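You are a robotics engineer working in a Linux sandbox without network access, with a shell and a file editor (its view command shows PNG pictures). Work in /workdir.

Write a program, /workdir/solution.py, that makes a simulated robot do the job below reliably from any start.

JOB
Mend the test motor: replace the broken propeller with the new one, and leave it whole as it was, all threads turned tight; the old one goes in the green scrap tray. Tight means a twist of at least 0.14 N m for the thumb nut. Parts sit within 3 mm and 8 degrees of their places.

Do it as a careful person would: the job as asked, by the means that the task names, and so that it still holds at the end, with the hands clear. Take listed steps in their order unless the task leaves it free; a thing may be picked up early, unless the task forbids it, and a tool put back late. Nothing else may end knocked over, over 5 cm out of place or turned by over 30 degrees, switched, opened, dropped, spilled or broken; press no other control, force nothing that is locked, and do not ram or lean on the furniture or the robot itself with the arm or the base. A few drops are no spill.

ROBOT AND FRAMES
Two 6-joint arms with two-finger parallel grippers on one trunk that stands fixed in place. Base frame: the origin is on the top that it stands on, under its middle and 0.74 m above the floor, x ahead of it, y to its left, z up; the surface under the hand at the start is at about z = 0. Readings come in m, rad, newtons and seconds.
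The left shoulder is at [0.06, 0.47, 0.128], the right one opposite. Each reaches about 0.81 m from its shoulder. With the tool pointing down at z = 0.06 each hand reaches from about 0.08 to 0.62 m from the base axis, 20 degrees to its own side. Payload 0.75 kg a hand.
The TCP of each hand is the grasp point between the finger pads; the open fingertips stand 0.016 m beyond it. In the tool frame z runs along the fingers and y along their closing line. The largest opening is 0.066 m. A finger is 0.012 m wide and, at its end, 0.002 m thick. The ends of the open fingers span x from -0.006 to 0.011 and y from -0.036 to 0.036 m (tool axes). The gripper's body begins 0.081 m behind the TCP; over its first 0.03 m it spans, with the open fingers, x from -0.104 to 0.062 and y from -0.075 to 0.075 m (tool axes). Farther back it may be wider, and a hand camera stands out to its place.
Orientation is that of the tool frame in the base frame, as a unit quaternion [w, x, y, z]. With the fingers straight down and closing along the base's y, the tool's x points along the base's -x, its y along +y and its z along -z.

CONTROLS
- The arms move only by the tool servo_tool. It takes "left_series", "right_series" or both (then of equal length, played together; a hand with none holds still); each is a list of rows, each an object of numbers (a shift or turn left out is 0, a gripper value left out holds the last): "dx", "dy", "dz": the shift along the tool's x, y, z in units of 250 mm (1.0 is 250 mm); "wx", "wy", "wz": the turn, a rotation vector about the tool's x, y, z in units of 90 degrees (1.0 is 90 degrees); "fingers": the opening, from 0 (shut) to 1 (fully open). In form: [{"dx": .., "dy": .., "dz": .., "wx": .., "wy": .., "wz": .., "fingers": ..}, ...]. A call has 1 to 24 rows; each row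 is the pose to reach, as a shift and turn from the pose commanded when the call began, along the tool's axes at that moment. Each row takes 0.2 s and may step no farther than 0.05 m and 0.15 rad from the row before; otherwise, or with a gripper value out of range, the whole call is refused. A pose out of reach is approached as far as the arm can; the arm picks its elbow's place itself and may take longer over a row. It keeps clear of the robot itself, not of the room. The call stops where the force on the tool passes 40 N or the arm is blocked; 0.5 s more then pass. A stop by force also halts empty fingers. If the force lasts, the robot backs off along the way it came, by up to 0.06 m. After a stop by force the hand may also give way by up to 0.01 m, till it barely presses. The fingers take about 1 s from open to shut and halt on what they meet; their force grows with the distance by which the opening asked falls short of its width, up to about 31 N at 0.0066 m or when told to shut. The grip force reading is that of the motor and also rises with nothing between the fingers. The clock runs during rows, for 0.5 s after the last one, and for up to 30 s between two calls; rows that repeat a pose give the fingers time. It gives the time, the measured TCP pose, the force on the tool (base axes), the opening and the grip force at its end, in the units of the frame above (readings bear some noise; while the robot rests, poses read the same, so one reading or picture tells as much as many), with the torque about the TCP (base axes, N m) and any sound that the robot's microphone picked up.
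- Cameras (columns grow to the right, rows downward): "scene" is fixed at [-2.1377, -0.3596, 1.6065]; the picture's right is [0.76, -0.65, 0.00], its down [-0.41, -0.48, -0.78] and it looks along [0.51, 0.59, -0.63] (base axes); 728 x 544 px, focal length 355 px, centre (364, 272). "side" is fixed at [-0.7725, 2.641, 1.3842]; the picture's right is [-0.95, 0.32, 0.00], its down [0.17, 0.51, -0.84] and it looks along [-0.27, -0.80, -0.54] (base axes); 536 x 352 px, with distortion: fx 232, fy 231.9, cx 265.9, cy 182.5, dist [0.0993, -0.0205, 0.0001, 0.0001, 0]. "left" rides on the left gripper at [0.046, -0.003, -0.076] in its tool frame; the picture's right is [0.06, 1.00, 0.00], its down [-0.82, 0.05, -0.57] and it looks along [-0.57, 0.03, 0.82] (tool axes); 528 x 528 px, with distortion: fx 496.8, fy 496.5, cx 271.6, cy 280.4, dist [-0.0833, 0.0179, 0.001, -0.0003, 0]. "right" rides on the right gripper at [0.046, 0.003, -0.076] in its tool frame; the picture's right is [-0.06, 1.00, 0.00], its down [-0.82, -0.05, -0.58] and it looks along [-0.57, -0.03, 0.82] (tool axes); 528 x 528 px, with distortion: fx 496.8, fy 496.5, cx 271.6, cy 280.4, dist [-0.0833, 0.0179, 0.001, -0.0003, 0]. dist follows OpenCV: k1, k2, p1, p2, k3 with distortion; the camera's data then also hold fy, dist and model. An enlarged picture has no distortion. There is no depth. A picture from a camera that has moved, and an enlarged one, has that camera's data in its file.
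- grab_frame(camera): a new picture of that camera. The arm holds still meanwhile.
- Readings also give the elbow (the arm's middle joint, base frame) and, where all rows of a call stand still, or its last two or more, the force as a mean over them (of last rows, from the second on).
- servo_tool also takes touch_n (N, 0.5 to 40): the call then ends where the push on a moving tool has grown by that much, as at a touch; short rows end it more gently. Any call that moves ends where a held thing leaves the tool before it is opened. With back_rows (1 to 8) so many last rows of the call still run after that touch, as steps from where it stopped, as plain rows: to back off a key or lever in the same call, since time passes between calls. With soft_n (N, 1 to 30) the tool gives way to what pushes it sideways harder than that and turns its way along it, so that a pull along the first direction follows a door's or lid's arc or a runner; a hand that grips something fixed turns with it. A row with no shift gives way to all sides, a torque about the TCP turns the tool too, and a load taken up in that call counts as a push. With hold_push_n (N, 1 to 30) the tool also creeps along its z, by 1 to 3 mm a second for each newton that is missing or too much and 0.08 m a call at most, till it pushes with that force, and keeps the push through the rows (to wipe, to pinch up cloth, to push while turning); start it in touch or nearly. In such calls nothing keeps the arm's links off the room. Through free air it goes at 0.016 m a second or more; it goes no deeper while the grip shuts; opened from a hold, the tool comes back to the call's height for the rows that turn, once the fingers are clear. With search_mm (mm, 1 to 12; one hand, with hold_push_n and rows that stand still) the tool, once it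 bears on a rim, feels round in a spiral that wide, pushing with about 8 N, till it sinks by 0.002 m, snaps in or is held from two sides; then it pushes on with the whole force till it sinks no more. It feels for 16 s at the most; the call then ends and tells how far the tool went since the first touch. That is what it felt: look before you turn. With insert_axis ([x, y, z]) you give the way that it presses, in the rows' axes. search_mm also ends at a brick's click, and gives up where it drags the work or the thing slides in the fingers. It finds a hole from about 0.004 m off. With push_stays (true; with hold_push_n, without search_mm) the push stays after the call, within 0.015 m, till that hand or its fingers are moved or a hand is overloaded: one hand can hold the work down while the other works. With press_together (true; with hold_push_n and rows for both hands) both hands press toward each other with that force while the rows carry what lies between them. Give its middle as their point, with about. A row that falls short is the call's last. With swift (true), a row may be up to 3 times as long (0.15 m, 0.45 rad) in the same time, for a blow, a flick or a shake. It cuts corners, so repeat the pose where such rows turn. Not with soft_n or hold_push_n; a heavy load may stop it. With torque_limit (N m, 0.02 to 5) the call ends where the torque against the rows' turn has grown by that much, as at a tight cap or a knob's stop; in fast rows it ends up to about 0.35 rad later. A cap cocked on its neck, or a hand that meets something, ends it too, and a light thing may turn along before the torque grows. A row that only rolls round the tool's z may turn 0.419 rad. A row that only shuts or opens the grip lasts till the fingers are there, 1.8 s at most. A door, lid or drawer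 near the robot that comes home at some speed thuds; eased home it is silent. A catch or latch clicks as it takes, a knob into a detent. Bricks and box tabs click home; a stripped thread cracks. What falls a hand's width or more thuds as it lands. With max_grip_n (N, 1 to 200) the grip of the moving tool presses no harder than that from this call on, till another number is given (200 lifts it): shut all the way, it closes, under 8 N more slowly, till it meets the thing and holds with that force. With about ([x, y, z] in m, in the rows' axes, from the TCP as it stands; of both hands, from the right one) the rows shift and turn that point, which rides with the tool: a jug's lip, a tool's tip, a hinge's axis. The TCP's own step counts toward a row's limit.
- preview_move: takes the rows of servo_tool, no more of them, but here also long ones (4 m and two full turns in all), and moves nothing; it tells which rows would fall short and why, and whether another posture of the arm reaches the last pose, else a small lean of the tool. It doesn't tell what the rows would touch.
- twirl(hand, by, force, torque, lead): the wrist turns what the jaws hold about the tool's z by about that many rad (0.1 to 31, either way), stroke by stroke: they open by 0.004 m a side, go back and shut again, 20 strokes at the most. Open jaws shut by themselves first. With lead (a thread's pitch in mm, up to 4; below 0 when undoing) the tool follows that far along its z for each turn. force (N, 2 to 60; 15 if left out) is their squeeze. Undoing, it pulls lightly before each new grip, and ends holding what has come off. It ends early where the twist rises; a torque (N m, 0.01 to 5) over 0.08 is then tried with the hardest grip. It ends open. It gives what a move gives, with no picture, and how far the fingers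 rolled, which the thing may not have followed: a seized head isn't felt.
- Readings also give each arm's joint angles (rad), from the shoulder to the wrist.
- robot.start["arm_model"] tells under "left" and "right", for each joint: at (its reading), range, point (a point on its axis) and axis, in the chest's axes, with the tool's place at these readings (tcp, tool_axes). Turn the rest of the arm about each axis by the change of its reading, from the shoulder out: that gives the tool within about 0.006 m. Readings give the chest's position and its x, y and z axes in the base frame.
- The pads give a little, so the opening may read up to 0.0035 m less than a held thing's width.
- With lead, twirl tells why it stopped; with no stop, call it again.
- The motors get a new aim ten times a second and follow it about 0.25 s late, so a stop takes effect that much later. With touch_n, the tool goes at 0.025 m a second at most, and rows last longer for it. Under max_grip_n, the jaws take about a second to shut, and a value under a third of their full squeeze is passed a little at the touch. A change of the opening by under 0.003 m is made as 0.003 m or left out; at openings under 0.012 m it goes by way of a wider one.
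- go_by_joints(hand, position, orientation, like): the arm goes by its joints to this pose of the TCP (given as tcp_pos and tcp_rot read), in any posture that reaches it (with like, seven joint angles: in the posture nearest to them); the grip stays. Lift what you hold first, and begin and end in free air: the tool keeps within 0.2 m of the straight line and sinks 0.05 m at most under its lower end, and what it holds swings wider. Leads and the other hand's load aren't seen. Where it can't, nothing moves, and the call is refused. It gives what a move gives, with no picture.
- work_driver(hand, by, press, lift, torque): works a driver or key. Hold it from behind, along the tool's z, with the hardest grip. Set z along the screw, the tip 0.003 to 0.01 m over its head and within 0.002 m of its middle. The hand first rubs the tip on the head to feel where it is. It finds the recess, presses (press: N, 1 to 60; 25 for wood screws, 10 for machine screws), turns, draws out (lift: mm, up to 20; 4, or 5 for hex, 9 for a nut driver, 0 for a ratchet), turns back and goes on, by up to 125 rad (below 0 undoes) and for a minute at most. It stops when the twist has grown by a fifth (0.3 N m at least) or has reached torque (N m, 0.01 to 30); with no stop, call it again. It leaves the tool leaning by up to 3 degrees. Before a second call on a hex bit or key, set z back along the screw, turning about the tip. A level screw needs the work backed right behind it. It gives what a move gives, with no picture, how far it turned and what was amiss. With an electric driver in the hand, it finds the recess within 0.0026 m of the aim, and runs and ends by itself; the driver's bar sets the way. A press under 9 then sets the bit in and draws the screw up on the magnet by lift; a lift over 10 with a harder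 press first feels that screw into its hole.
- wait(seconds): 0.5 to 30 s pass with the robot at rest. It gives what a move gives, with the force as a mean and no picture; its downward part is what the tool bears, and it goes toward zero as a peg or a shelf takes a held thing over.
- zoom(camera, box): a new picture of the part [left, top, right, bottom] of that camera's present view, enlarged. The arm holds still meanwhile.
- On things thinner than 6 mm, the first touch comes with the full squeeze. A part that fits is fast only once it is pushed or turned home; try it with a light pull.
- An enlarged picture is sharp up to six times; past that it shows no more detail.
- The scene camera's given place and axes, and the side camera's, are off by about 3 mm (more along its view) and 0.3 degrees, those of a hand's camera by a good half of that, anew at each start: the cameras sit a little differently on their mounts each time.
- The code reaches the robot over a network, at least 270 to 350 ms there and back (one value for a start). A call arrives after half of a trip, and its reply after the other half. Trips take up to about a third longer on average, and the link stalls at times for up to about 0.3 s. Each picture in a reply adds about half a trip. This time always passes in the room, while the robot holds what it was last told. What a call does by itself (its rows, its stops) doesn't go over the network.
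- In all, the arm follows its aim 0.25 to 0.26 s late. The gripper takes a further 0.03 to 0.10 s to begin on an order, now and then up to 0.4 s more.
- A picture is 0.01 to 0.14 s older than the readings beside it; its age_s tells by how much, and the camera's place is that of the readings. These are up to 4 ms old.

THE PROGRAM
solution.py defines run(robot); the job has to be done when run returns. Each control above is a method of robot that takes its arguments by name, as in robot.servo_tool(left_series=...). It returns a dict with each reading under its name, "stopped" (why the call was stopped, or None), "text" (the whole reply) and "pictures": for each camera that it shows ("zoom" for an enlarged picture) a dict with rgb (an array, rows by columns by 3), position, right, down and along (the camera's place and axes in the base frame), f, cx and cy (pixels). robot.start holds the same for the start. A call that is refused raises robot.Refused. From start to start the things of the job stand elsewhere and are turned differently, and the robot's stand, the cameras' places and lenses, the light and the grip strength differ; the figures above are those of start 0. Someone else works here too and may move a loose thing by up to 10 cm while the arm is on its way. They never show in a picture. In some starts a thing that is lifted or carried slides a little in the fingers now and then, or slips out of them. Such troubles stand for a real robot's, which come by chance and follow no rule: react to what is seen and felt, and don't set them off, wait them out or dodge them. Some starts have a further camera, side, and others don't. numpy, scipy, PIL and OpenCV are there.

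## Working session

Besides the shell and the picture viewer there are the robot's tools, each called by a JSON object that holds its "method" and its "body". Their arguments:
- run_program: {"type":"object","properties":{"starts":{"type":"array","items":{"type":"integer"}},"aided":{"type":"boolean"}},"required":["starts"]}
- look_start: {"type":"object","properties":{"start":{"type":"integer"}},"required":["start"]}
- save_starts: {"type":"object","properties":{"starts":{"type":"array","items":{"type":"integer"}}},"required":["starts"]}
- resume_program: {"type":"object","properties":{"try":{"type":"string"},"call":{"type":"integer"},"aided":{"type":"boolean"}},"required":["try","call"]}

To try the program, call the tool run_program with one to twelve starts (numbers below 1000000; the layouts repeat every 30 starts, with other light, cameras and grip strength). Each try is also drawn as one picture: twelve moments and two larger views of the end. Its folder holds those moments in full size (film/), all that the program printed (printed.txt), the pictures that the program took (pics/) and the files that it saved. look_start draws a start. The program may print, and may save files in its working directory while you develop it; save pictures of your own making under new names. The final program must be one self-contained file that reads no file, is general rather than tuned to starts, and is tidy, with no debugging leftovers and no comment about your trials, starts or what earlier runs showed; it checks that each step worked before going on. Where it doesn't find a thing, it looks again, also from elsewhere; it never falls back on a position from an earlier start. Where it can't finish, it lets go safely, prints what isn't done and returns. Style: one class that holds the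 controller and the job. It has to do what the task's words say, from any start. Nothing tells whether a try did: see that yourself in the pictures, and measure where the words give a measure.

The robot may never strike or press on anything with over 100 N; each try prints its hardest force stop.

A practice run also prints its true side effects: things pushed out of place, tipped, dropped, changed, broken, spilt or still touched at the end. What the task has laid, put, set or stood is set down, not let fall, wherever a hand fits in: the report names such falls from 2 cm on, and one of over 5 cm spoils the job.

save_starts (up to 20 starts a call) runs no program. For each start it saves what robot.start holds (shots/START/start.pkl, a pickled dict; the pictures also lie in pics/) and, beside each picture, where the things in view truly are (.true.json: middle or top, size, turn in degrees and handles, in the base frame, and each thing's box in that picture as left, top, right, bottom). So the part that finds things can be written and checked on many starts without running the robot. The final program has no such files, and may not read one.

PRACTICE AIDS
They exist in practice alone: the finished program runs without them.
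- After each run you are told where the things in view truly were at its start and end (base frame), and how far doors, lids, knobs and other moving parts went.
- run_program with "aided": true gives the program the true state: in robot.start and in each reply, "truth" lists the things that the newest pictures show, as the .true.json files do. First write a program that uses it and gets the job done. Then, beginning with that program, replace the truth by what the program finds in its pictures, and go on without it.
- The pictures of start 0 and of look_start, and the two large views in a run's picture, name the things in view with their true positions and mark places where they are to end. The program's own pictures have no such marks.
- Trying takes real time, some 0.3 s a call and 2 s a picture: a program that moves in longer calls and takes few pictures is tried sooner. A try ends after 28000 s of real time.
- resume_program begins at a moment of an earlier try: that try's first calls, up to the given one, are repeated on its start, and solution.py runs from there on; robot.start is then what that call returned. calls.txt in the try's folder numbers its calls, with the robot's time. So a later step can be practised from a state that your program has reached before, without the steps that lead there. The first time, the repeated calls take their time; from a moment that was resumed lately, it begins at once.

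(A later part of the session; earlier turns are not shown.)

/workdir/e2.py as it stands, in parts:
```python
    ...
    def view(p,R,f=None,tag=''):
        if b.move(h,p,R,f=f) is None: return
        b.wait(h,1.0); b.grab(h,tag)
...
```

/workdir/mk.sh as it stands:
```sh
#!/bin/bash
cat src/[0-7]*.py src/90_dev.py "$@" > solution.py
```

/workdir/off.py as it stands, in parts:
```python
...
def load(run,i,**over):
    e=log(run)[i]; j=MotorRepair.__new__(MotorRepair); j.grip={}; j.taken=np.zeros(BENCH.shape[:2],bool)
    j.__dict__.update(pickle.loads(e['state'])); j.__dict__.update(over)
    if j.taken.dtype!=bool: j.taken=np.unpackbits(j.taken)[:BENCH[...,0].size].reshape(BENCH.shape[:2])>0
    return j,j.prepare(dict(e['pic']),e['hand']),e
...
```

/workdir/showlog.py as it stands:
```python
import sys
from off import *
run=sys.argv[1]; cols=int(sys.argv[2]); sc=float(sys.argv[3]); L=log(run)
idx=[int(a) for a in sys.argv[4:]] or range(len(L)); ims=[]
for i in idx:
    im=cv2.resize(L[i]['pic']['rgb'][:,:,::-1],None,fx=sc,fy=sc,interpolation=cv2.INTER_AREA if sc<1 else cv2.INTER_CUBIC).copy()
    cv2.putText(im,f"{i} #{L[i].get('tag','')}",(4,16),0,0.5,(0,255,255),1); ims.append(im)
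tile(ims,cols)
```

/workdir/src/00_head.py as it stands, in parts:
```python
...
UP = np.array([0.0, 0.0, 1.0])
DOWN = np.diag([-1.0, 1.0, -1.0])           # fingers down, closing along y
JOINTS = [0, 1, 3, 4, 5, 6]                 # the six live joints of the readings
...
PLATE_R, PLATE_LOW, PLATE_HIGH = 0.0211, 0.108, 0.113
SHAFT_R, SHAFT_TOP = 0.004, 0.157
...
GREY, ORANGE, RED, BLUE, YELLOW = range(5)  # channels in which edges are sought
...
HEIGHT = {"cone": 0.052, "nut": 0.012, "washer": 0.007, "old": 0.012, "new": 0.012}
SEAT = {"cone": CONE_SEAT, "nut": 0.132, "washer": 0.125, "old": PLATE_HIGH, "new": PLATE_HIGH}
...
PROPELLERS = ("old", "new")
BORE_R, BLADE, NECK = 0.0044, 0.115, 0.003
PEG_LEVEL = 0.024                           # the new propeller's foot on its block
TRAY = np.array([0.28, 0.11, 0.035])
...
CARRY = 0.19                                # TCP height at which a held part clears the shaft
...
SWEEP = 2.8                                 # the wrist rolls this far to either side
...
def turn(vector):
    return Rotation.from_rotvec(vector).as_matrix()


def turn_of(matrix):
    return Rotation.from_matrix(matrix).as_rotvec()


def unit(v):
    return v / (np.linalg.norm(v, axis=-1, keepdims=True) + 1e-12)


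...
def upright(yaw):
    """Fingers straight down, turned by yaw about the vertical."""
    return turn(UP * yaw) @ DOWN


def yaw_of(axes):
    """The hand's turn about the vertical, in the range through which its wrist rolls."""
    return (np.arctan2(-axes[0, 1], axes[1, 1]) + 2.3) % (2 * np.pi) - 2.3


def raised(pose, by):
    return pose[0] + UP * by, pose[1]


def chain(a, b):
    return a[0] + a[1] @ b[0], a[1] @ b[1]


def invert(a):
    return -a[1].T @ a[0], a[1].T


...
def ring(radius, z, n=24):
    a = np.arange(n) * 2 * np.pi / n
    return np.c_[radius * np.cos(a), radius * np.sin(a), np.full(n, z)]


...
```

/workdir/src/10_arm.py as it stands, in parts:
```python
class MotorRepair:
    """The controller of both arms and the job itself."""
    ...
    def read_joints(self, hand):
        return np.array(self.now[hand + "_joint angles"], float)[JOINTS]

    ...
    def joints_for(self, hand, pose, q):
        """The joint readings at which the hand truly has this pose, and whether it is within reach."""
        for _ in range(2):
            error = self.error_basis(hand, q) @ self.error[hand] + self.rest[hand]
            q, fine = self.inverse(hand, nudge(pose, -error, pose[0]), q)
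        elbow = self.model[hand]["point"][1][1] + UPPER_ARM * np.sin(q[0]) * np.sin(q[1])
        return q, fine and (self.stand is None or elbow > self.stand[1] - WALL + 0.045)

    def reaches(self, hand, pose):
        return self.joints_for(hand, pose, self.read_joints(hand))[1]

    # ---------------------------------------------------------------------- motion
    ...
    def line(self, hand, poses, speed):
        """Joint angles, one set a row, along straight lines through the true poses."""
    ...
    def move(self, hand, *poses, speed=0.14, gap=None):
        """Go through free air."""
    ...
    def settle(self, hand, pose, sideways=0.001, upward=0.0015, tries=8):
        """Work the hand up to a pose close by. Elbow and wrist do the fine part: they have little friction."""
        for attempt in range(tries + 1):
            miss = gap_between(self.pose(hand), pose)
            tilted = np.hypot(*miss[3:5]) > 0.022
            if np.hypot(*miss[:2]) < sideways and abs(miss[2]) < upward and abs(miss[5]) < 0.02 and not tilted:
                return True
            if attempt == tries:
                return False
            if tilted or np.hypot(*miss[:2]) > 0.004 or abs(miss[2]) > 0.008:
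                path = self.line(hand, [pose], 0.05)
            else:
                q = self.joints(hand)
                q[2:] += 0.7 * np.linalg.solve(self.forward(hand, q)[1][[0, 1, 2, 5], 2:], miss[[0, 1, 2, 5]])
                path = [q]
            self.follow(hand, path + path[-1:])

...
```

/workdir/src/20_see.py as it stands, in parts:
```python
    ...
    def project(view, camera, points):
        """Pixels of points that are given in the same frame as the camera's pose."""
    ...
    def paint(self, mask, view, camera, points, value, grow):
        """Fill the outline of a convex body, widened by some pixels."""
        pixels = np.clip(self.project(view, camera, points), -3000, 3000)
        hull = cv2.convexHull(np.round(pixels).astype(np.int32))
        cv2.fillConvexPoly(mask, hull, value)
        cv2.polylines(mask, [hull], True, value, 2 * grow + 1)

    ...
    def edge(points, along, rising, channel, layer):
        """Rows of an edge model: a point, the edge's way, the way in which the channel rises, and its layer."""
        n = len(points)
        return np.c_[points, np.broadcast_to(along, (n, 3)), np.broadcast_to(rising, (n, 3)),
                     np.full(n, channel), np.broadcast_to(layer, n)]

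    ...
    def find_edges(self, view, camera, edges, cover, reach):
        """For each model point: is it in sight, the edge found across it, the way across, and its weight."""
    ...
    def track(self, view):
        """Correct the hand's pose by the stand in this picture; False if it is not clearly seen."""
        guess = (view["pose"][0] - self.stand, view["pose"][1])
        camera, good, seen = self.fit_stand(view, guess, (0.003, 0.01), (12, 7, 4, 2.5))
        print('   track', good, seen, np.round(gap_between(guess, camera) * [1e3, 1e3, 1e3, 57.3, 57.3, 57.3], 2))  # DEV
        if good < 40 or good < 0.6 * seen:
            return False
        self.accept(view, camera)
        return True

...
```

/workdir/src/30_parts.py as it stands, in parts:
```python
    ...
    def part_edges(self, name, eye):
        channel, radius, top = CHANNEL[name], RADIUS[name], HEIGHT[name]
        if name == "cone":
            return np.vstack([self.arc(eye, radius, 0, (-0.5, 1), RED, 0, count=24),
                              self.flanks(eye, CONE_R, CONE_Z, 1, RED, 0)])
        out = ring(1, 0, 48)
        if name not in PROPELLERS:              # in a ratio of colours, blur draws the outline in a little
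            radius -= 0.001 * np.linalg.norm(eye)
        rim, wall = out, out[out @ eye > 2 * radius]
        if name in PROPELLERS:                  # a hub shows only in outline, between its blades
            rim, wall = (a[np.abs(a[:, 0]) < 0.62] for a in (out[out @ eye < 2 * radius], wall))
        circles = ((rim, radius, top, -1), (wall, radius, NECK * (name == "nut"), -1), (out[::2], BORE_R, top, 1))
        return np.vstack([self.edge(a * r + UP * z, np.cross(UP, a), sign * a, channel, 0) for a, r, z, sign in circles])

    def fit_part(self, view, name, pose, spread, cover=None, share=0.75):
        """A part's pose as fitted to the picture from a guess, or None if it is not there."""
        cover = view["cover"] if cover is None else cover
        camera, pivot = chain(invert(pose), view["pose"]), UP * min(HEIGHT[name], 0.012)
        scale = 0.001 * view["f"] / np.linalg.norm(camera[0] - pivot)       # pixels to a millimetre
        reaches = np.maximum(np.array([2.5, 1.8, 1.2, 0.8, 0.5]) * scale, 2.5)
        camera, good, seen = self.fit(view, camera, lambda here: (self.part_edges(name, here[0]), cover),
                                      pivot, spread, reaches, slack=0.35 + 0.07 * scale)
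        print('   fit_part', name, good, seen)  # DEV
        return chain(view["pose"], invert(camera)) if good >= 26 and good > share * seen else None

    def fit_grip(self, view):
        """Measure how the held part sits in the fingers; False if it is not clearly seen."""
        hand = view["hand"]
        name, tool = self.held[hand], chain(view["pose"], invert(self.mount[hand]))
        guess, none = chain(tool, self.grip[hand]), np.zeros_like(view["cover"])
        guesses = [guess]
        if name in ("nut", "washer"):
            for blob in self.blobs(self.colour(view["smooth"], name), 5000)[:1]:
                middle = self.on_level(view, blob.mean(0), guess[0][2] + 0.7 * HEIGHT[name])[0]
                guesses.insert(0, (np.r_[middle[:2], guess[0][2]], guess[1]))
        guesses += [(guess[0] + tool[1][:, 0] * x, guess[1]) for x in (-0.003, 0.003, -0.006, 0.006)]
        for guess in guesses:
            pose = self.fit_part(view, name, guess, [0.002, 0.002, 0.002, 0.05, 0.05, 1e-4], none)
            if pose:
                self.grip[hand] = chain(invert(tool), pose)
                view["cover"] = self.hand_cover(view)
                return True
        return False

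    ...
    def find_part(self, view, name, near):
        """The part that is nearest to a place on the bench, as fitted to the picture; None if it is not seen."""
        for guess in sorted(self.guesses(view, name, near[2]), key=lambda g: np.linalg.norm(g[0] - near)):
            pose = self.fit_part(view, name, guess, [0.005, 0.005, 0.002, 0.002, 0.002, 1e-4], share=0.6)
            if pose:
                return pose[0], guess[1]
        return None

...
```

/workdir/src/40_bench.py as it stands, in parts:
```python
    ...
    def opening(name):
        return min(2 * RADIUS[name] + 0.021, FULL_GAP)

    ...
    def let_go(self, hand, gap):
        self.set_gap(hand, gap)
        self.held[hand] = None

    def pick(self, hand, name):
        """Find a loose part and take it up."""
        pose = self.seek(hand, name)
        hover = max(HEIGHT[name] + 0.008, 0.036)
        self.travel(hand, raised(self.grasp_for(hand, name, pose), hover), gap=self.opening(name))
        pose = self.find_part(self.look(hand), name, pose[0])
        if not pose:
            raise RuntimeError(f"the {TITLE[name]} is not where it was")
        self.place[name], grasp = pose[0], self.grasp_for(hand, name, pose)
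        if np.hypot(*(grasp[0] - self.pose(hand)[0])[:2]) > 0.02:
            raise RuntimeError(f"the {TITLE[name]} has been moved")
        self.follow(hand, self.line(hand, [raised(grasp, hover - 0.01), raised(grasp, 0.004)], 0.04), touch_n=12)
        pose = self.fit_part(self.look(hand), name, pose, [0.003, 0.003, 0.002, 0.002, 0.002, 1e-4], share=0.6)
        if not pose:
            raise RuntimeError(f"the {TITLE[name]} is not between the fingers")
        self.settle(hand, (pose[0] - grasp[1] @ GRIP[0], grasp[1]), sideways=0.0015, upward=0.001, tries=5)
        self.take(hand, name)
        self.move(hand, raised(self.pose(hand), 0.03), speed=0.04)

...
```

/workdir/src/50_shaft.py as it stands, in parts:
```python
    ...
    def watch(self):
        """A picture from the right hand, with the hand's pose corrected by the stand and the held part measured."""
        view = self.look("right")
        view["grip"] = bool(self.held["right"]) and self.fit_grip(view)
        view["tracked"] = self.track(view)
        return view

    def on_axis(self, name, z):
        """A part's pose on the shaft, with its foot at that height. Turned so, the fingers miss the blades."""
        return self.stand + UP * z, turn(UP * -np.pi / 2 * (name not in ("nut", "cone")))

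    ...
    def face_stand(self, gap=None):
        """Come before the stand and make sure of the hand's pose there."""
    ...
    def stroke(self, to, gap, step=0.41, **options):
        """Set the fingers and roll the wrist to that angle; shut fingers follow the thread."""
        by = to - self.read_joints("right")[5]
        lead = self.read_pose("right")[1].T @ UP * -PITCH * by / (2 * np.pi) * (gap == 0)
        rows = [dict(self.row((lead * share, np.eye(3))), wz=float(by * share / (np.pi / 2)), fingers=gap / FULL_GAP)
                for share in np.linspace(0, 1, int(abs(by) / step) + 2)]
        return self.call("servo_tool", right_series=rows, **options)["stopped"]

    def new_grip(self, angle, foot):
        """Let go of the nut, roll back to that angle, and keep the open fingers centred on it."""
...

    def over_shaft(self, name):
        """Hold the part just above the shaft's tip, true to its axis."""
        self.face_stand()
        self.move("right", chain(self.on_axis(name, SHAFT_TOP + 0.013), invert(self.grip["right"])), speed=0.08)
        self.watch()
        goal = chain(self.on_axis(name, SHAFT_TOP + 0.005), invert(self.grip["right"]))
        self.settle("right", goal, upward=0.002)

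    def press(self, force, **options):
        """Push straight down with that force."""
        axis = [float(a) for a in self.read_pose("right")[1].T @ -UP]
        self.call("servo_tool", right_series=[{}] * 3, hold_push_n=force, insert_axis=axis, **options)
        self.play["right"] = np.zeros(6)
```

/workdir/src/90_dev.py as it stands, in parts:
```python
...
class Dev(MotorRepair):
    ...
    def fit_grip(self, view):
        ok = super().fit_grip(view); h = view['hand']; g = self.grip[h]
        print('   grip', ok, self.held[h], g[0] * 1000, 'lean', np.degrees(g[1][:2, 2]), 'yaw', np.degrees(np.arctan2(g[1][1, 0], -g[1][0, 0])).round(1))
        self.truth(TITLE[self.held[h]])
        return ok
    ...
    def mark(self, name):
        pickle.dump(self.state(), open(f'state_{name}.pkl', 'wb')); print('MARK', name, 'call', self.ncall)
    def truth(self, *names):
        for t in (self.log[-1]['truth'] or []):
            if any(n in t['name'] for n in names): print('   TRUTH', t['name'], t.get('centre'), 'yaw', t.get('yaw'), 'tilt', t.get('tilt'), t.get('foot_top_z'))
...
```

View /workdir/runs/021_start0/film.png

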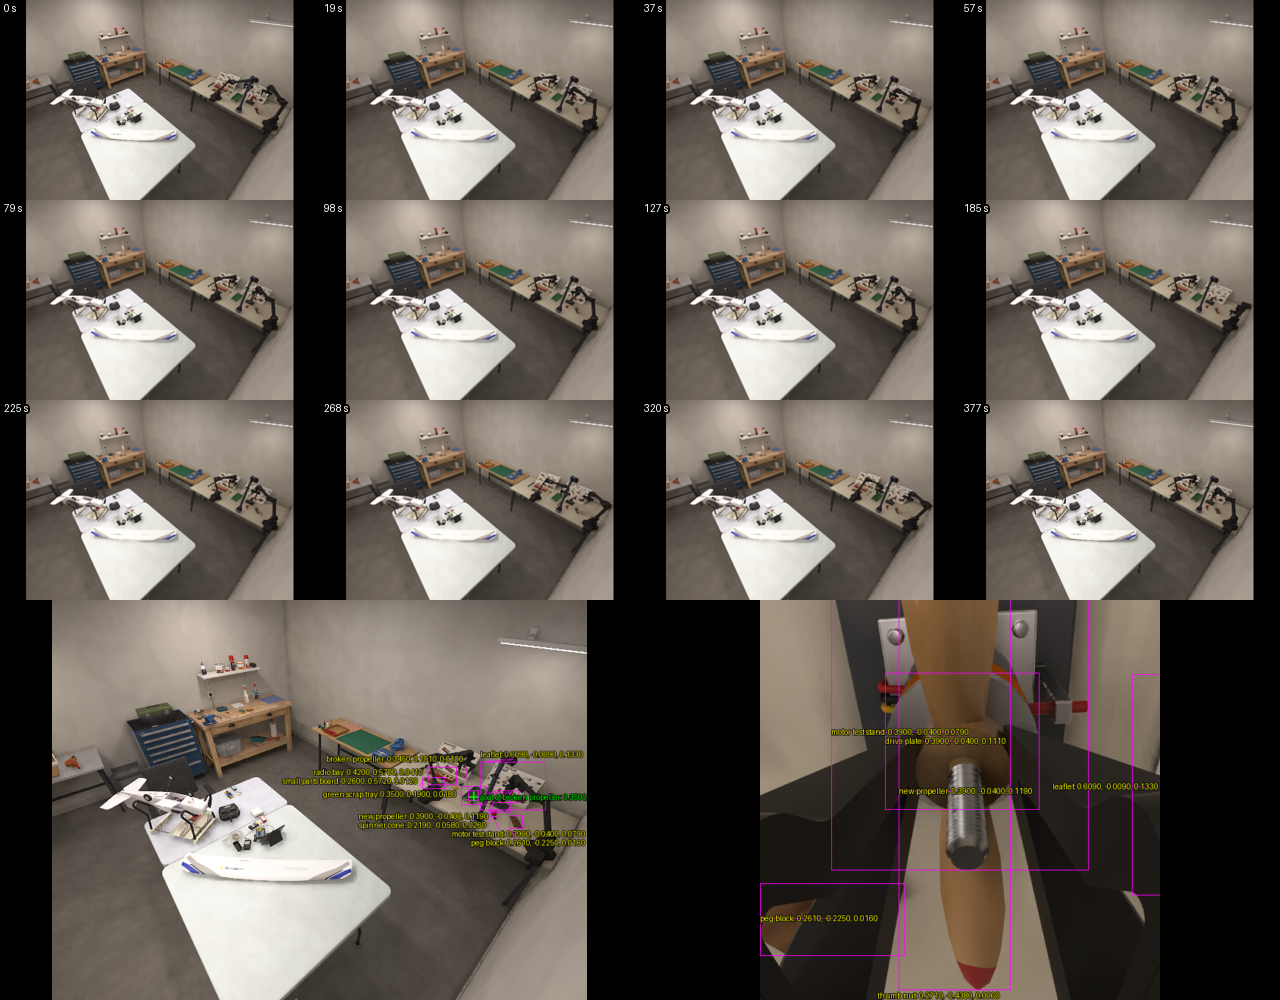

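```bash
cd /workdir; python3 showlog.py 021 4 0.6 28 29 32 33 34 35 36 37 38 41 42 44
```

```text
(no output)
```

View /workdir/v/a.png

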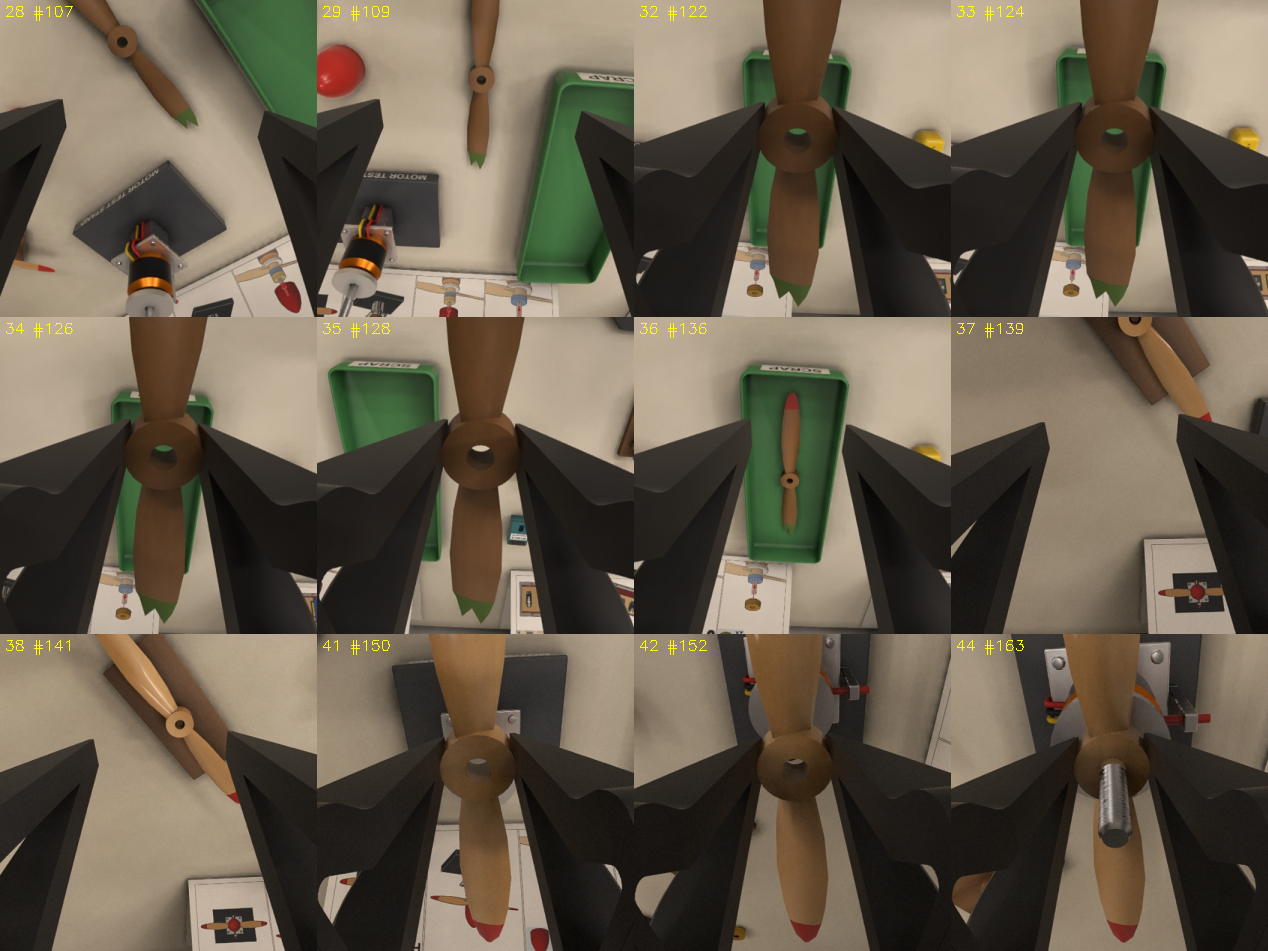

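```bash
cd /workdir; cat > t5.py <<'E'
from off import *
import io,contextlib
from scipy.optimize import least_squares
# views with a known hub pose; yaw is free per view
V=[]
for run,i,name,mode in [('021',26,'old','h'),('021',35,'old','h'),('021',41,'new','h'),('021',42,'new','h'),('021',29,'old','t'),('021',30,'old','t'),('021',31,'old','t'),('021',28,'old','t'),('021',36,'old','tr'),('021',38,'new','p'),('021',39,'new','p'),('021',40,'new','p'),('021',23,'old','s'),('021',24,'old','s'),('021',25,'old','s')]:
    j,v,e=load(run,i)
    with contextlib.redirect_stdout(io.StringIO()):
        if mode=='h':
            j.fit_grip(v); pose=chain(chain(v['pose'],invert(j.mount[v['hand']])),j.grip[v['hand']]); cover=np.zeros_like(v['cover'])
        elif mode=='s':
            j.track(v); pose=j.on_axis('old',PLATE_HIGH); cover=v['cover']
        else:
            near={'t':j.place['old'],'tr':np.array([.34,.19,.004]),'p':np.array([.26,-.22,PEG_LEVEL])}[mode]
            pose=j.find_part(v,name,near); cover=v['cover']
    if pose is None: print('none',i); continue
    V.append((j,v,chain(invert(pose),v['pose']),cover,i))
RS=np.arange(0.016,0.066,0.007)
def model(p,yaw):
    rows=[]
    P=p.reshape(4,-1)
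    for b in (1,-1):
        for side,(y,z) in zip((1,-1),(P[:2],P[2:])):
            pts=np.c_[RS,y,z]; al=unit(np.gradient(pts,axis=0)); R=turn(UP*(yaw+(b<0)*np.pi))
            rows.append(MotorRepair.edge(pts@R.T,al@R.T,R@[0,-side,0],ORANGE,0))
    return np.vstack(rows)
n=len(RS); p=np.r_[np.full(n,.009),np.full(n,.006),np.full(n,-.009),np.full(n,.006)]; yaws=np.zeros(len(V))
for reach in (3,2.5,2,1.5,1,.7):
    obs=[]
    for k,(j,v,cam,cover,i) in enumerate(V):
        sc=0.001*v['f']/np.linalg.norm(cam[0]); obs.append(j.find_edges(v,cam,model(p,yaws[k]),cover,max(2.5,reach*sc))+(sc,))
    def res(x):
        out=[]
        for k,(j,v,cam,cover,i) in enumerate(V):
            seen,found,across,w,sc=obs[k]
            out.append(((j.project(v,cam,model(x[:4*n],x[4*n+k])[:,:3])-found)*across).sum(1)*w/sc)
        P=x[:4*n].reshape(4,-1)
        return np.r_[np.concatenate(out),(P[0]+P[2]).mean()*1e4,np.diff(P,2,axis=1).ravel()*200]
    r=least_squares(res,np.r_[p,yaws],loss='cauchy',f_scale=.3,x_scale=1e-3); p,yaws=r.x[:4*n],r.x[4*n:]
print(RS*1e3); print(p.reshape(4,-1)*1e3); print(np.degrees(yaws))
f=r.fun[:len(V)*4*n].reshape(len(V),-1)
for k in range(len(V)): w=obs[k][3]>0; print(V[k][4],w.sum(),np.median(np.abs(f[k][w])).round(2),(np.abs(f[k][w])>.6).sum())
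E
python3 t5.py
```

```text
[16. 23. 30. 37. 44. 51. 58. 65.]
[[  6.98   8.16   9.34   9.98  10.52  11.02  11.4   11.09]
 [ 10.25  10.42  10.49   9.83   9.14   8.27   7.87   7.68]
 [ -6.96  -8.2   -9.33  -9.94 -10.52 -11.06 -11.3  -11.17]
 [  1.61   1.15   0.95   1.03   1.11   1.28   1.31   0.78]]
[ 0.1   0.87 -0.36 -0.36 -0.32  1.03  0.96 -1.41 -0.2   3.53 -0.52 -0.52  0.45 -0.26 -0.11]
26 21 0.05 0
35 23 0.03 0
41 22 0.04 0
42 22 0.04 0
29 30 0.07 0
30 22 0.03 0
31 22 0.03 0
28 24 0.09 0
36 32 0.07 0
38 30 0.12 4
39 22 0.17 0
40 23 0.09 0
23 15 0.23 3
24 24 0.14 1
25 19 0.05 0
```

```bash
cd /workdir; python3 - <<'E'
def sub(path,a,b):
    s=open(path).read(); assert s.count(a)==1,(path,a,s.count(a)); open(path,'w').write(s.replace(a,b))
sub('src/00_head.py','''PEG_LEVEL = 0.024 ''','''BLADE_ROOT = np.array([                     # along a blade: radius, half width, height of the upper edge
    [16, 23, 30, 37, 44, 51, 58, 65], [7, 8.2, 9.3, 10, 10.5, 11, 11.3, 11.1], [10.3, 10.4, 10.4, 9.8, 9.1, 8.3, 7.9, 7.7],
]) * 1e-3
PEG_LEVEL = 0.024 ''')
sub('src/10_arm.py','''        return self.joints_for(hand, pose, self.read_joints(hand))[1]
''','''        q = self.read_joints(hand)
        q[5] += yaw_of(self.pose(hand)[1]) - yaw_of(pose[1])
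        return self.joints_for(hand, pose, q)[1]
''')
sub('src/10_arm.py','''            if attempt == tries:
                return False
''','''            if attempt == tries:
                return False
            miss[2] *= abs(miss[2]) > upward
''')
sub('src/10_arm.py','''            if tilted or np.hypot(*miss[:2]) > 0.004 or abs(miss[2]) > 0.008:
                path = self.line(hand, [pose], 0.05)''','''            if tilted or np.hypot(*miss[:2]) > 0.004 or abs(miss[2]) > 0.008:
                path = self.line(hand, [(self.pose(hand)[0] + miss[:3], pose[1])], 0.05)''')
sub('src/20_see.py','if good < 40 or good < 0.6 * seen:','if good < 25 or good < 0.6 * seen:')
sub('src/30_parts.py','''        return np.vstack([self.edge(a * r + UP * z, np.cross(UP, a), sign * a, channel, 0) for a, r, z, sign in circles])
''','''        rows = [self.edge(a * r + UP * z, np.cross(UP, a), sign * a, channel, 0) for a, r, z, sign in circles]
        for end, side in ((1, 1), (1, -1), (-1, 1), (-1, -1)) * (name in PROPELLERS):
            x, y, upper = BLADE_ROOT
            points = np.c_[end * x, end * side * y, np.where(side > 0, upper, 0.0012)]
            rows.append(self.edge(points, unit(np.gradient(points, axis=0)), [0, -end * side, 0], channel, 0))
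        return np.vstack(rows)
''')
sub('src/30_parts.py','''    def fit_part(self, view, name, pose, spread, cover=None, share=0.75):
        """A part's pose as fitted to the picture from a guess, or None if it is not there."""
''','''    def fit_part(self, view, name, pose, doubt, cover=None, share=0.6):
        """A part's pose as fitted to the picture, or None if it is not there.

        doubt is that of the guessed pose: sideways, in height and in its lean.
        """
        spread = np.r_[np.array(doubt)[[0, 0, 1, 2, 2]], 0.06 if name in PROPELLERS else 1e-4]
''')
sub('src/30_parts.py','[0.002, 0.002, 0.002, 0.05, 0.05, 1e-4], none)','(0.002, 0.002, 0.05), none, 0.75)')
sub('src/30_parts.py','''            pose = self.fit_part(view, name, guess, [0.005, 0.005, 0.002, 0.002, 0.002, 1e-4], share=0.6)
            if pose:
                return pose[0], guess[1]
''','''            pose = self.fit_part(view, name, guess, (0.005, 0.002, 0.002))
            if pose:
                return pose[0], turn(UP * turn_of(pose[1])[2])
''')
sub('src/40_bench.py','pose, [0.003, 0.003, 0.002, 0.002, 0.002, 1e-4], share=0.6)','pose, (0.003, 0.002, 0.002))')
sub('src/40_bench.py','sideways=0.0015, upward=0.001, tries=5)','sideways=0.002, upward=0.0015, tries=3)')
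sub('src/50_shaft.py','''        self.move("right", chain(self.on_axis(name, SHAFT_TOP + 0.013), invert(self.grip["right"])), speed=0.08)
        self.watch()
        goal = chain(self.on_axis(name, SHAFT_TOP + 0.005), invert(self.grip["right"]))
        self.settle("right", goal, upward=0.002)
''','''        above = self.on_axis(name, SHAFT_TOP + 0.012)
        self.move("right", chain(above, invert(self.grip["right"])), speed=0.08)
        self.watch()
        self.settle("right", chain(above, invert(self.grip["right"])), sideways=0.0013, upward=0.007, tries=4)
''')
E
cat >> src/50_shaft.py <<'E'

    def seen_on_shaft(self, view, name):
        """The pose of the topmost part on the shaft as fitted to the picture, or None if it is not there."""
        cover = view["cover"].copy()
        if name != "cone":
            shaft = np.vstack([ring(SHAFT_R, SEAT[name] + HEIGHT[name]), ring(SHAFT_R, SHAFT_TOP)])
            self.paint(cover, view, view["pose"], shaft + self.stand, 9, 2)
        for lift in (0, 0.004, 0.008, 0.013, 0.019, 0.025):
            pose = self.fit_part(view, name, self.on_axis(name, SEAT[name] + lift), (0.0003, 0.003, 0.002), cover, 0.7)
            if pose and np.hypot(*(pose[0] - self.stand)[:2]) < 0.002:
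                return pose
        return None

    def leave_shaft(self, name):
        """Let go of a part on the shaft, rise, and measure where it is."""
        self.let_go("right", self.opening(name))
        self.on_shaft.append(name)
        self.move("right", raised(self.pose("right"), CARRY - self.pose("right")[0][2]), speed=0.06)
        pose = self.seen_on_shaft(self.face_stand(), name)
        print('   ON SHAFT', name, pose and ((pose[0] - self.stand) * 1000, np.degrees(turn_of(pose[1]))))  # DEV
        return pose
E
cat > x10.py <<'E'
def experiment(robot):
    j=Dev.load(robot,'/workdir/runs/021_start0/state_pressed.pkl'); h='right'
    j.leave_shaft('new'); j.truth('new'); j.mark('on_new')
    j.pick(h,'washer'); j.over_shaft('washer'); j.press(8,search_mm=4); print('foot',j.foot()); j.leave_shaft('washer'); j.truth('new','washer'); j.mark('on_washer')
    j.pick(h,'nut'); j.over_shaft('nut'); j.press(8,search_mm=4); print('foot',j.foot()); j.mark('on_nut')
    foot=0.14
    for k in range(11):
        v=j.new_grip(-SWEEP,foot); j.truth('nut','washer','new'); p=j.seen_on_shaft(v,'nut'); print('   NUT',p and (p[0]-j.stand)*1000); j.mark('n%d'%k)
        if j.stroke(SWEEP,0,max_grip_n=12,torque_limit=0.08): break
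        foot=max(foot-0.0011,0.132)
    v=j.new_grip(0.5,0.132); j.truth('nut','washer','new'); p=j.seen_on_shaft(v,'nut'); print('   NUT',p and (p[0]-j.stand)*1000); j.mark('down')
E
./mk.sh x10.py; cat > sh.sh <<'E'
#!/bin/bash
# compact view of a run's print-out
f=$(ls -d runs/$1* | head -1)/printed.txt
sed -e 's/stopped in row \([0-9]*\) ([a-z]* hand): /STOP\1 /' -e 's/ F=\[[^]]*\]//' -e "s/'insert_axis': \[[^]]*\], *//" -e 's/ gf=[0-9.]*//' -e 's/  */ /g' $f | cut -c1-${2:-160}
E
chmod +x sh.sh
```

```text
(no output)
```

{"method": "resume_program", "body": {"try": "021_start0", "call": 163, "aided": true}}

```text
start 0: the program ran to its end; ended at 410 s after 15 calls; force stops 0; side effects: ms washer is still touched; picture: runs/022_start0/film.png
truly, at the start (base frame, m): drive plate middle [0.39, -0.04, 0.111], turned -90.0 degrees; new propeller middle [0.262, -0.224, 0.03], turned 34.0 degrees; spinner cone middle [0.39, -0.04, 0.154], turned -90.0 degrees; broken propeller middle [0.39, -0.033, 0.119], turned -90.0 degrees; scrap top [0.35, 0.19, 0.004], turned -90.0 degrees; peg block middle [0.262, -0.224, 0.016], turned 34.0 degrees; green scrap tray middle [0.35, 0.19, 0.018], turned -90.0 degrees; motor test stand middle [0.39, -0.04, 0.079], turned -90.0 degrees; receiver pack middle [0.32, 0.36, 0.015], turned -86.0 degrees; leaflet middle [0.609, -0.009, 0.133], turned -92.0 degrees; radio receiver middle [0.44, 0.36, 0.01], turned -93.0 degrees
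truly, at the end (base frame, m): drive plate middle [0.39, -0.04, 0.111], turned -90.0 degrees; new propeller middle [0.39, -0.04, 0.119], turned -91.0 degrees; prop washer middle [0.339, -0.038, 0.178], turned -32.0 degrees; spinner cone middle [0.219, -0.058, 0.026], turned -99.0 degrees; broken propeller middle [0.345, 0.191, 0.01], turned 2.0 degrees; scrap top [0.35, 0.19, 0.004], turned -90.0 degrees; motor test stand middle [0.39, -0.04, 0.079], turned -90.0 degrees; peg block middle [0.261, -0.225, 0.016], turned 34.0 degrees; receiver pack middle [0.32, 0.36, 0.015], turned -86.0 degrees; leaflet middle [0.609, -0.009, 0.133], turned -92.0 degrees; green scrap tray middle [0.35, 0.19, 0.018], turned -90.0 degrees; radio receiver middle [0.44, 0.36, 0.01], turned -93.0 degrees; small parts board middle [0.26, 0.572, 0.012], turned -90.0 degrees; radio bay middle [0.42, 0.57, 0.041], turned -90.0 degrees
5 -89.5] F=[-5.6, -7.7, -2.5] Tz=-0.08 gap=44.9 gf=0.0 j7=2.464 
#166 [385] servo r18  p=[-49.8  -0.6 196.4] r=[ 0.4 -0.2 -0.2] F=[5.2, 9.3, 3.6] Tz=-0.11 gap=44.9 gf=0.0 j7=0.979 
#167 look 0
   track 97 99 [ 4.43  0.21  1.38 -0.06  1.22  0.17]
   fit_part new 29 30
   ON SHAFT new (array([  0.02,  -0.36, 113.67]), array([ -0.02,  -0.01, -90.73]))
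   TRUTH new propeller [0.39, -0.04, 0.119] yaw -91.0 tilt 0 [0.113, 0.125]
MARK on_new call 167
#168 [393] servo r10  p=[-219.2  -49.6  201.9] r=[-0.2 -0.7  0.1] F=[2.7, 5.0, 1.7] Tz=0.06 gap=44.9 gf=0.0 j7=1.295 
#169 look 1
   fit_part washer 64 87
#170 [397] servo r10  p=[-216.7  -47.1   60.1] r=[0.  0.1 0.1] F=[0.0, -0.1, 1.5] Tz=0.06 gap=48.0 gf=0.1 j7=1.288 
#171 look 2
   fit_part washer 86 87
#172 [400] servo r8 {'touch_n': 12} p=[-216.   -49.6   22.8] r=[-0.  -0.3 30. ] F=[-0.5, 1.2, 1.9] Tz=-0.09 gap=48.0 gf=0.0 j7=0.773 
#173 look 3
   fit_part washer 88 88
#174 [402] servo r2  p=[-214.6  -49.    18.9] r=[ 0.7 -0.9 30.1] F=[-0.7, 0.0, 1.0] Tz=0.09 gap=48.0 gf=0.0 j7=0.771 
#175 [404] servo r2 {'max_grip_n': 200} p=[-213.7  -50.4   18.1] r=[ 0.3 -0.9 30.1] F=[0.1, 1.1, 5.5] Tz=0.04 gap=24.0 gf=30.6 j7=0.775 
#176 [405] servo r4  p=[-214.9  -53.    47.3] r=[ 0.2 -0.9 29.9] F=[-1.0, -0.1, -2.9] Tz=-0.04 gap=24.0 gf=31.0 j7=0.775 
#177 [409] servo r15  p=[-49.4   2.  193. ] r=[-0.   0.7  0.3] F=[-4.8, -8.0, -2.2] Tz=0.03 gap=24.0 gf=31.0 j7=0.981 
#178 look 4
   fit_part washer 87 88
   grip True washer [ 0.91 -0.19 17.23] lean [-2.64 -0.49] yaw 0.0
   TRUTH prop washer [0.338, -0.038, 0.178] yaw -32.0 tilt 2 [0.174, 0.182]
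   track 48 48 [-3.36  0.82 -0.92 -0.15 -0.87 -0.01]
Traceback (most recent call last):
  File "solution.py", line 1128, in run
    experiment(robot)
    ~~~~~~~~~~^^^^^^^
  File "solution.py", line 1135, in experiment
    j.pick(h,'washer'); j.over_shaft('washer'); j.press(8,search_mm=4); print('foot',j.foot()); j.leave_shaft('washer'); j.truth('new','washer'); j.mark('on_washer')
                        ~~~~~~~~~~~~^^^^^^^^^^
  File "solution.py", line 1009, in over_shaft
    self.move("right", chain(above, invert(self.grip["right"])), speed=0.08)
    ~~~~~~~~~^^^^^^^^^^^^^^^^^^^^^^^^^^^^^^^^^^^^^^^^^^^^^^^^^^^^^^^^^^^^^^^
  File "solution.py", line 278, in move
    path = self.line(hand, poses, speed)
  File "solution.py", line 272, in line
    raise RuntimeError(f"the {hand} hand cannot reach {np.round(there[0], 3)}")
RuntimeError: the right hand cannot reach [ 0.39 -0.04  0.19]
```

```bash
cd /workdir; cat > t6.py <<'E'
from off import *
j,v,e=load('022',4)
print(np.array(j.model['right']['range'])[JOINTS]); print(j.error['right'], j.stand)
for z in (0.15,0.17,0.18,0.186,0.19,0.2):
    out=[]
    for yaw,lean in ((0,(0,0)),(-90,(0,0)),(0,(-2.6,0)),(0,(2.6,0)),(0,(0,2.6)),(0,(0,-2.6))):
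        R=turn(np.radians([*lean,0]))@upright(np.radians(yaw)); q=j.read_joints('right'); q[5]-=np.radians(yaw)
        q,f=j.joints_for('right',(j.stand+UP*z,R),q); out.append(f'{q[2]:.2f}{"" if f else "!"}')
    print(z,out,q)
E
python3 t6.py
```

```text
[[-3.05  3.05]
 [-1.82  1.22]
 [ 0.03  3.11]
 [-3.05  3.05]
 [-1.83  2.2 ]
 [-3.05  3.05]]
[-0.   -0.   -0.    0.02 -0.    0.02 -0.   -0.    0.  ] [ 0.38 -0.04  0.  ]
0.15 ['0.76', '0.76', '0.67', '0.83', '0.69', '0.81'] [ 0.94  0.68  0.81 -0.07  1.62  0.92]
0.17 ['0.65', '0.65', '0.54', '0.74', '0.57', '0.72'] [ 0.94  0.7   0.72 -0.07  1.7   0.92]
0.18 ['0.59', '0.59', '0.45', '0.69', '0.49', '0.66'] [ 0.94  0.71  0.66 -0.07  1.74  0.92]
0.186 ['0.54', '0.54', '0.37', '0.65', '0.43', '0.63'] [ 0.94  0.72  0.63 -0.07  1.77  0.91]
0.19 ['0.50', '0.51', '0.29', '0.62', '0.37', '0.60'] [ 0.94  0.73  0.6  -0.07  1.79  0.91]
0.2 ['0.39', '0.39', '0.20!', '0.55', '0.20!', '0.52'] [ 0.94  0.75  0.52 -0.07  1.85  0.91]
```

```bash
cd /workdir; cat > t6.py <<'E'
from off import *
j,v,e=load('022',4)
j.fit_grip(v); j.track(v)
goal=chain(j.on_axis('washer',SHAFT_TOP+0.012),invert(j.grip['right'])); print(goal[0]-j.stand, np.degrees(turn_of(goal[1]@DOWN.T)), np.degrees(np.arccos(-goal[1][2,2])), goal[1][:,2]*57.3)
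q=j.read_joints('right'); q[5]+=1.57; print(j.joints_for('right',goal,q)); print(j.rest['right']*1e3, j.error['right']*1e3)
E
python3 t6.py
```

```text
   fit_part washer 87 88
   track 48 48 [-3.36  0.82 -0.92 -0.15 -0.87 -0.01]
[ 0.   -0.    0.19] [ -2.46  -1.69 -89.98] 2.68274551049674 [ -0.49  -2.64 -57.24]
(array([ 0.93,  0.96,  0.2 , -0.04,  2.08,  2.47]), False)
[-0.31  0.43  0.2  -0.84 -0.41  1.16] [-1.01 -2.44 -2.5  21.26 -2.59 17.09 -3.5  -3.13  1.38]
```

```bash
cd /workdir; cat > sub.py <<'E'
def sub(path,a,b):
    path='/workdir/src/'+path; s=open(path).read(); assert s.count(a)==1,(path,a,s.count(a)); open(path,'w').write(s.replace(a,b))
E
python3 - <<'E'
from sub import sub
sub('50_shaft.py','''        above = self.on_axis(name, SHAFT_TOP + 0.012)
        self.move("right", chain(above, invert(self.grip["right"])), speed=0.08)
        self.watch()
        self.settle("right", chain(above, invert(self.grip["right"])), sideways=0.0013, upward=0.007, tries=4)
''','''        self.move("right", self.hold_above(name), speed=0.08)
        self.watch()
        self.settle("right", self.hold_above(name), sideways=0.0013, upward=0.007, tries=4)
''')
sub('50_shaft.py','''    def over_shaft(self, name):''','''    def hold_above(self, name):
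        """The hand's pose with the part above the shaft's tip; it makes up for the part's lean as its reach allows."""
        place, axes = self.grip["right"]
        lean = np.cross(axes[:, 2], DOWN[:, 2])
        for share in (0, 0.3, 0.6, 1):
            pose = chain(self.on_axis(name, SHAFT_TOP + 0.012), invert((place, turn(lean * share) @ axes)))
            if self.reaches("right", raised(pose, 0.008)):
                break
        return pose

    def over_shaft(self, name):''')
E
python3 - <<'E'
s=open('/workdir/x10.py').read()
s=s.replace("""j=Dev.load(robot,'/workdir/runs/021_start0/state_pressed.pkl'); h='right'
    j.leave_shaft('new'); j.truth('new'); j.mark('on_new')
    j.pick(h,'washer'); j.over""","""j=Dev.load(robot,'/workdir/runs/022_start0/log.pkl',4); h='right'; j.ncall=177
    j.over""")
open('/workdir/x10.py','w').write(s)
E
./mk.sh x10.py
```

```text
(no output)
```

{"method": "resume_program", "body": {"try": "022_start0", "call": 177, "aided": true}}

```text
start 0: the program ran to its end; ended at 440 s after 8 calls; force stops 0; side effects: none; picture: runs/023_start0/film.png
truly, at the start (base frame, m): drive plate middle [0.39, -0.04, 0.111], turned -90.0 degrees; new propeller middle [0.262, -0.224, 0.03], turned 34.0 degrees; spinner cone middle [0.39, -0.04, 0.154], turned -90.0 degrees; broken propeller middle [0.39, -0.033, 0.119], turned -90.0 degrees; scrap top [0.35, 0.19, 0.004], turned -90.0 degrees; peg block middle [0.262, -0.224, 0.016], turned 34.0 degrees; green scrap tray middle [0.35, 0.19, 0.018], turned -90.0 degrees; motor test stand middle [0.39, -0.04, 0.079], turned -90.0 degrees; receiver pack middle [0.32, 0.36, 0.015], turned -86.0 degrees; leaflet middle [0.609, -0.009, 0.133], turned -92.0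 degrees; radio receiver middle [0.44, 0.36, 0.01], turned -93.0 degrees
truly, at the end (base frame, m): drive plate middle [0.39, -0.04, 0.111], turned -90.0 degrees; new propeller middle [0.39, -0.04, 0.119], turned -91.0 degrees; prop washer middle [0.392, -0.042, 0.157], turned -130.0 degrees; thumb nut middle [0.271, -0.438, 0.006], turned 73.0 degrees; spinner cone middle [0.219, -0.058, 0.026], turned -99.0 degrees; broken propeller middle [0.345, 0.191, 0.01], turned 2.0 degrees; scrap top [0.35, 0.19, 0.004], turned -90.0 degrees; motor test stand middle [0.39, -0.04, 0.079], turned -90.0 degrees; leaflet middle [0.609, -0.009, 0.133], turned -92.0 degrees; receiver pack middle [0.32, 0.36, 0.015], turned -86.0 degrees; peg block middle [0.261, -0.225, 0.016], turned 34.0 degrees; green scrap tray middle [0.35, 0.19, 0.018], turned -90.0 degrees; clamp bar middle [0.26, 0.49, 0.022], turned -90.0 degrees; radio receiver middle [0.44, 0.36, 0.01], turned -93.0 degrees; small parts board middle [0.26, 0.572, 0.012], turned -90.0 degrees; radio bay middle [0.42, 0.57, 0.041], turned -90.0 degrees
#178 [412] servo r6  p=[-49.9   0.3 195.7] r=[ 0.1 -0.  -0.3] F=[5.3, 8.0, 3.0] Tz=0.04 gap=24.0 gf=31.2 j7=0.993 
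#179 look 0
   fit_part washer 87 88
   grip True washer [ 0.85 -0.19 17.29] lean [-2.51 -0.44] yaw 0.0
   TRUTH prop washer [0.338, -0.04, 0.181] yaw -33.0 tilt 1 [0.177, 0.184]
   track 51 51 [-3.43  0.86 -1.15 -0.13 -0.92 -0.07]
#180 [416] servo r14  p=[ -1.   -0.  185.4] r=[ -1.2  -0.4 -89.5] F=[-4.9, -6.4, -3.5] Tz=0.08 gap=24.0 gf=30.8 j7=2.466 
#181 look 1
   fit_part washer 87 88
   grip True washer [ 0.8  -0.17 17.37] lean [-2.63 -0.52] yaw 0.0
   TRUTH prop washer [0.39, -0.041, 0.17] yaw -122.0 tilt 1 [0.166, 0.174]
   track 42 43 [-0.06  1.06 -0.64 -0.41 -0.04 -0.11]
#182 [418] servo r2  p=[  0.9   0.2 185.1] r=[ -1.4  -1.3 -90. ] F=[-5.4, -6.9, -3.0] Tz=0.08 gap=24.0 gf=30.9 j7=2.47 
#183 [436] servo r3 {'hold_push_n': 8, 'insert_axis': [0.041614441194253456, -0.00759028523800638, 0.9991049123360844], 'search_mm': 4} p=[  0.8  -0.2 174.5] r=[  0.1  -1.  -90.9] F=[-2.6, -2.1, 11.9] Tz=0.08 gap=23.8 gf=30.6 j7=2.487 
foot 0.15714828333843822
#184 [439] servo r2  p=[  1.6   1.  171.6] r=[  0.5  -0.9 -90.9] F=[3.8, 4.1, 2.3] Tz=0.02 gap=46.8 gf=0.1 j7=2.487 
#185 [440] servo r2  p=[  6.   -0.7 172.2] r=[ -1.7  -1.2 -90.8] F=[-5.7, -8.1, -2.7] Tz=-0.07 gap=46.8 gf=0.1 j7=2.477 
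Traceback (most recent call last):
  File "solution.py", line 1137, in run
    experiment(robot)
    ~~~~~~~~~~^^^^^^^
  File "solution.py", line 1143, in experiment
    j.over_shaft('washer'); j.press(8,search_mm=4); print('foot',j.foot()); j.leave_shaft('washer'); j.truth('new','washer'); j.mark('on_washer')
                                                                            ~~~~~~~~~~~~~^^^^^^^^^^
  File "solution.py", line 1044, in leave_shaft
    self.move("right", raised(self.pose("right"), CARRY - self.pose("right")[0][2]), speed=0.06)
    ~~~~~~~~~^^^^^^^^^^^^^^^^^^^^^^^^^^^^^^^^^^^^^^^^^^^^^^^^^^^^^^^^^^^^^^^^^^^^^^^^^^^^^^^^^^^
  File "solution.py", line 283, in move
    raise RuntimeError(f"the {hand} hand fell short of {np.round(poses[-1][0], 3)}")
RuntimeError: the right hand fell short of [ 0.39 -0.04  0.19]
```

```bash
cd /workdir; ./sh.sh 023 190
```

```text
#178 [412] servo r6 p=[-49.9 0.3 195.7] r=[ 0.1 -0. -0.3] Tz=0.04 gap=24.0 j7=0.993 
#179 look 0
 fit_part washer 87 88
 grip True washer [ 0.85 -0.19 17.29] lean [-2.51 -0.44] yaw 0.0
 TRUTH prop washer [0.338, -0.04, 0.181] yaw -33.0 tilt 1 [0.177, 0.184]
 track 51 51 [-3.43 0.86 -1.15 -0.13 -0.92 -0.07]
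#180 [416] servo r14 p=[ -1. -0. 185.4] r=[ -1.2 -0.4 -89.5] Tz=0.08 gap=24.0 j7=2.466 
#181 look 1
 fit_part washer 87 88
 grip True washer [ 0.8 -0.17 17.37] lean [-2.63 -0.52] yaw 0.0
 TRUTH prop washer [0.39, -0.041, 0.17] yaw -122.0 tilt 1 [0.166, 0.174]
 track 42 43 [-0.06 1.06 -0.64 -0.41 -0.04 -0.11]
#182 [418] servo r2 p=[ 0.9 0.2 185.1] r=[ -1.4 -1.3 -90. ] Tz=0.08 gap=24.0 j7=2.47 
#183 [436] servo r3 {'hold_push_n': 8, 'search_mm': 4} p=[ 0.8 -0.2 174.5] r=[ 0.1 -1. -90.9] Tz=0.08 gap=23.8 j7=2.487 
foot 0.15714828333843822
#184 [439] servo r2 p=[ 1.6 1. 171.6] r=[ 0.5 -0.9 -90.9] Tz=0.02 gap=46.8 j7=2.487 
#185 [440] servo r2 p=[ 6. -0.7 172.2] r=[ -1.7 -1.2 -90.8] Tz=-0.07 gap=46.8 j7=2.477 
Traceback (most recent call last):
 File "solution.py", line 1137, in run
 experiment(robot)
 ~~~~~~~~~~^^^^^^^
 File "solution.py", line 1143, in experiment
 j.over_shaft('washer'); j.press(8,search_mm=4); print('foot',j.foot()); j.leave_shaft('washer'); j.truth('new','washer'); j.mark('on_washer')
 ~~~~~~~~~~~~~^^^^^^^^^^
 File "solution.py", line 1044, in leave_shaft
 self.move("right", raised(self.pose("right"), CARRY - self.pose("right")[0][2]), speed=0.06)
 ~~~~~~~~~^^^^^^^^^^^^^^^^^^^^^^^^^^^^^^^^^^^^^^^^^^^^^^^^^^^^^^^^^^^^^^^^^^^^^^^^^^^^^^^^^^^
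 File "solution.py", line 283, in move
 raise RuntimeError(f"the {hand} hand fell short of {np.round(poses[-1][0], 3)}")
RuntimeError: the right hand fell short of [ 0.39 -0.04 0.19]
```

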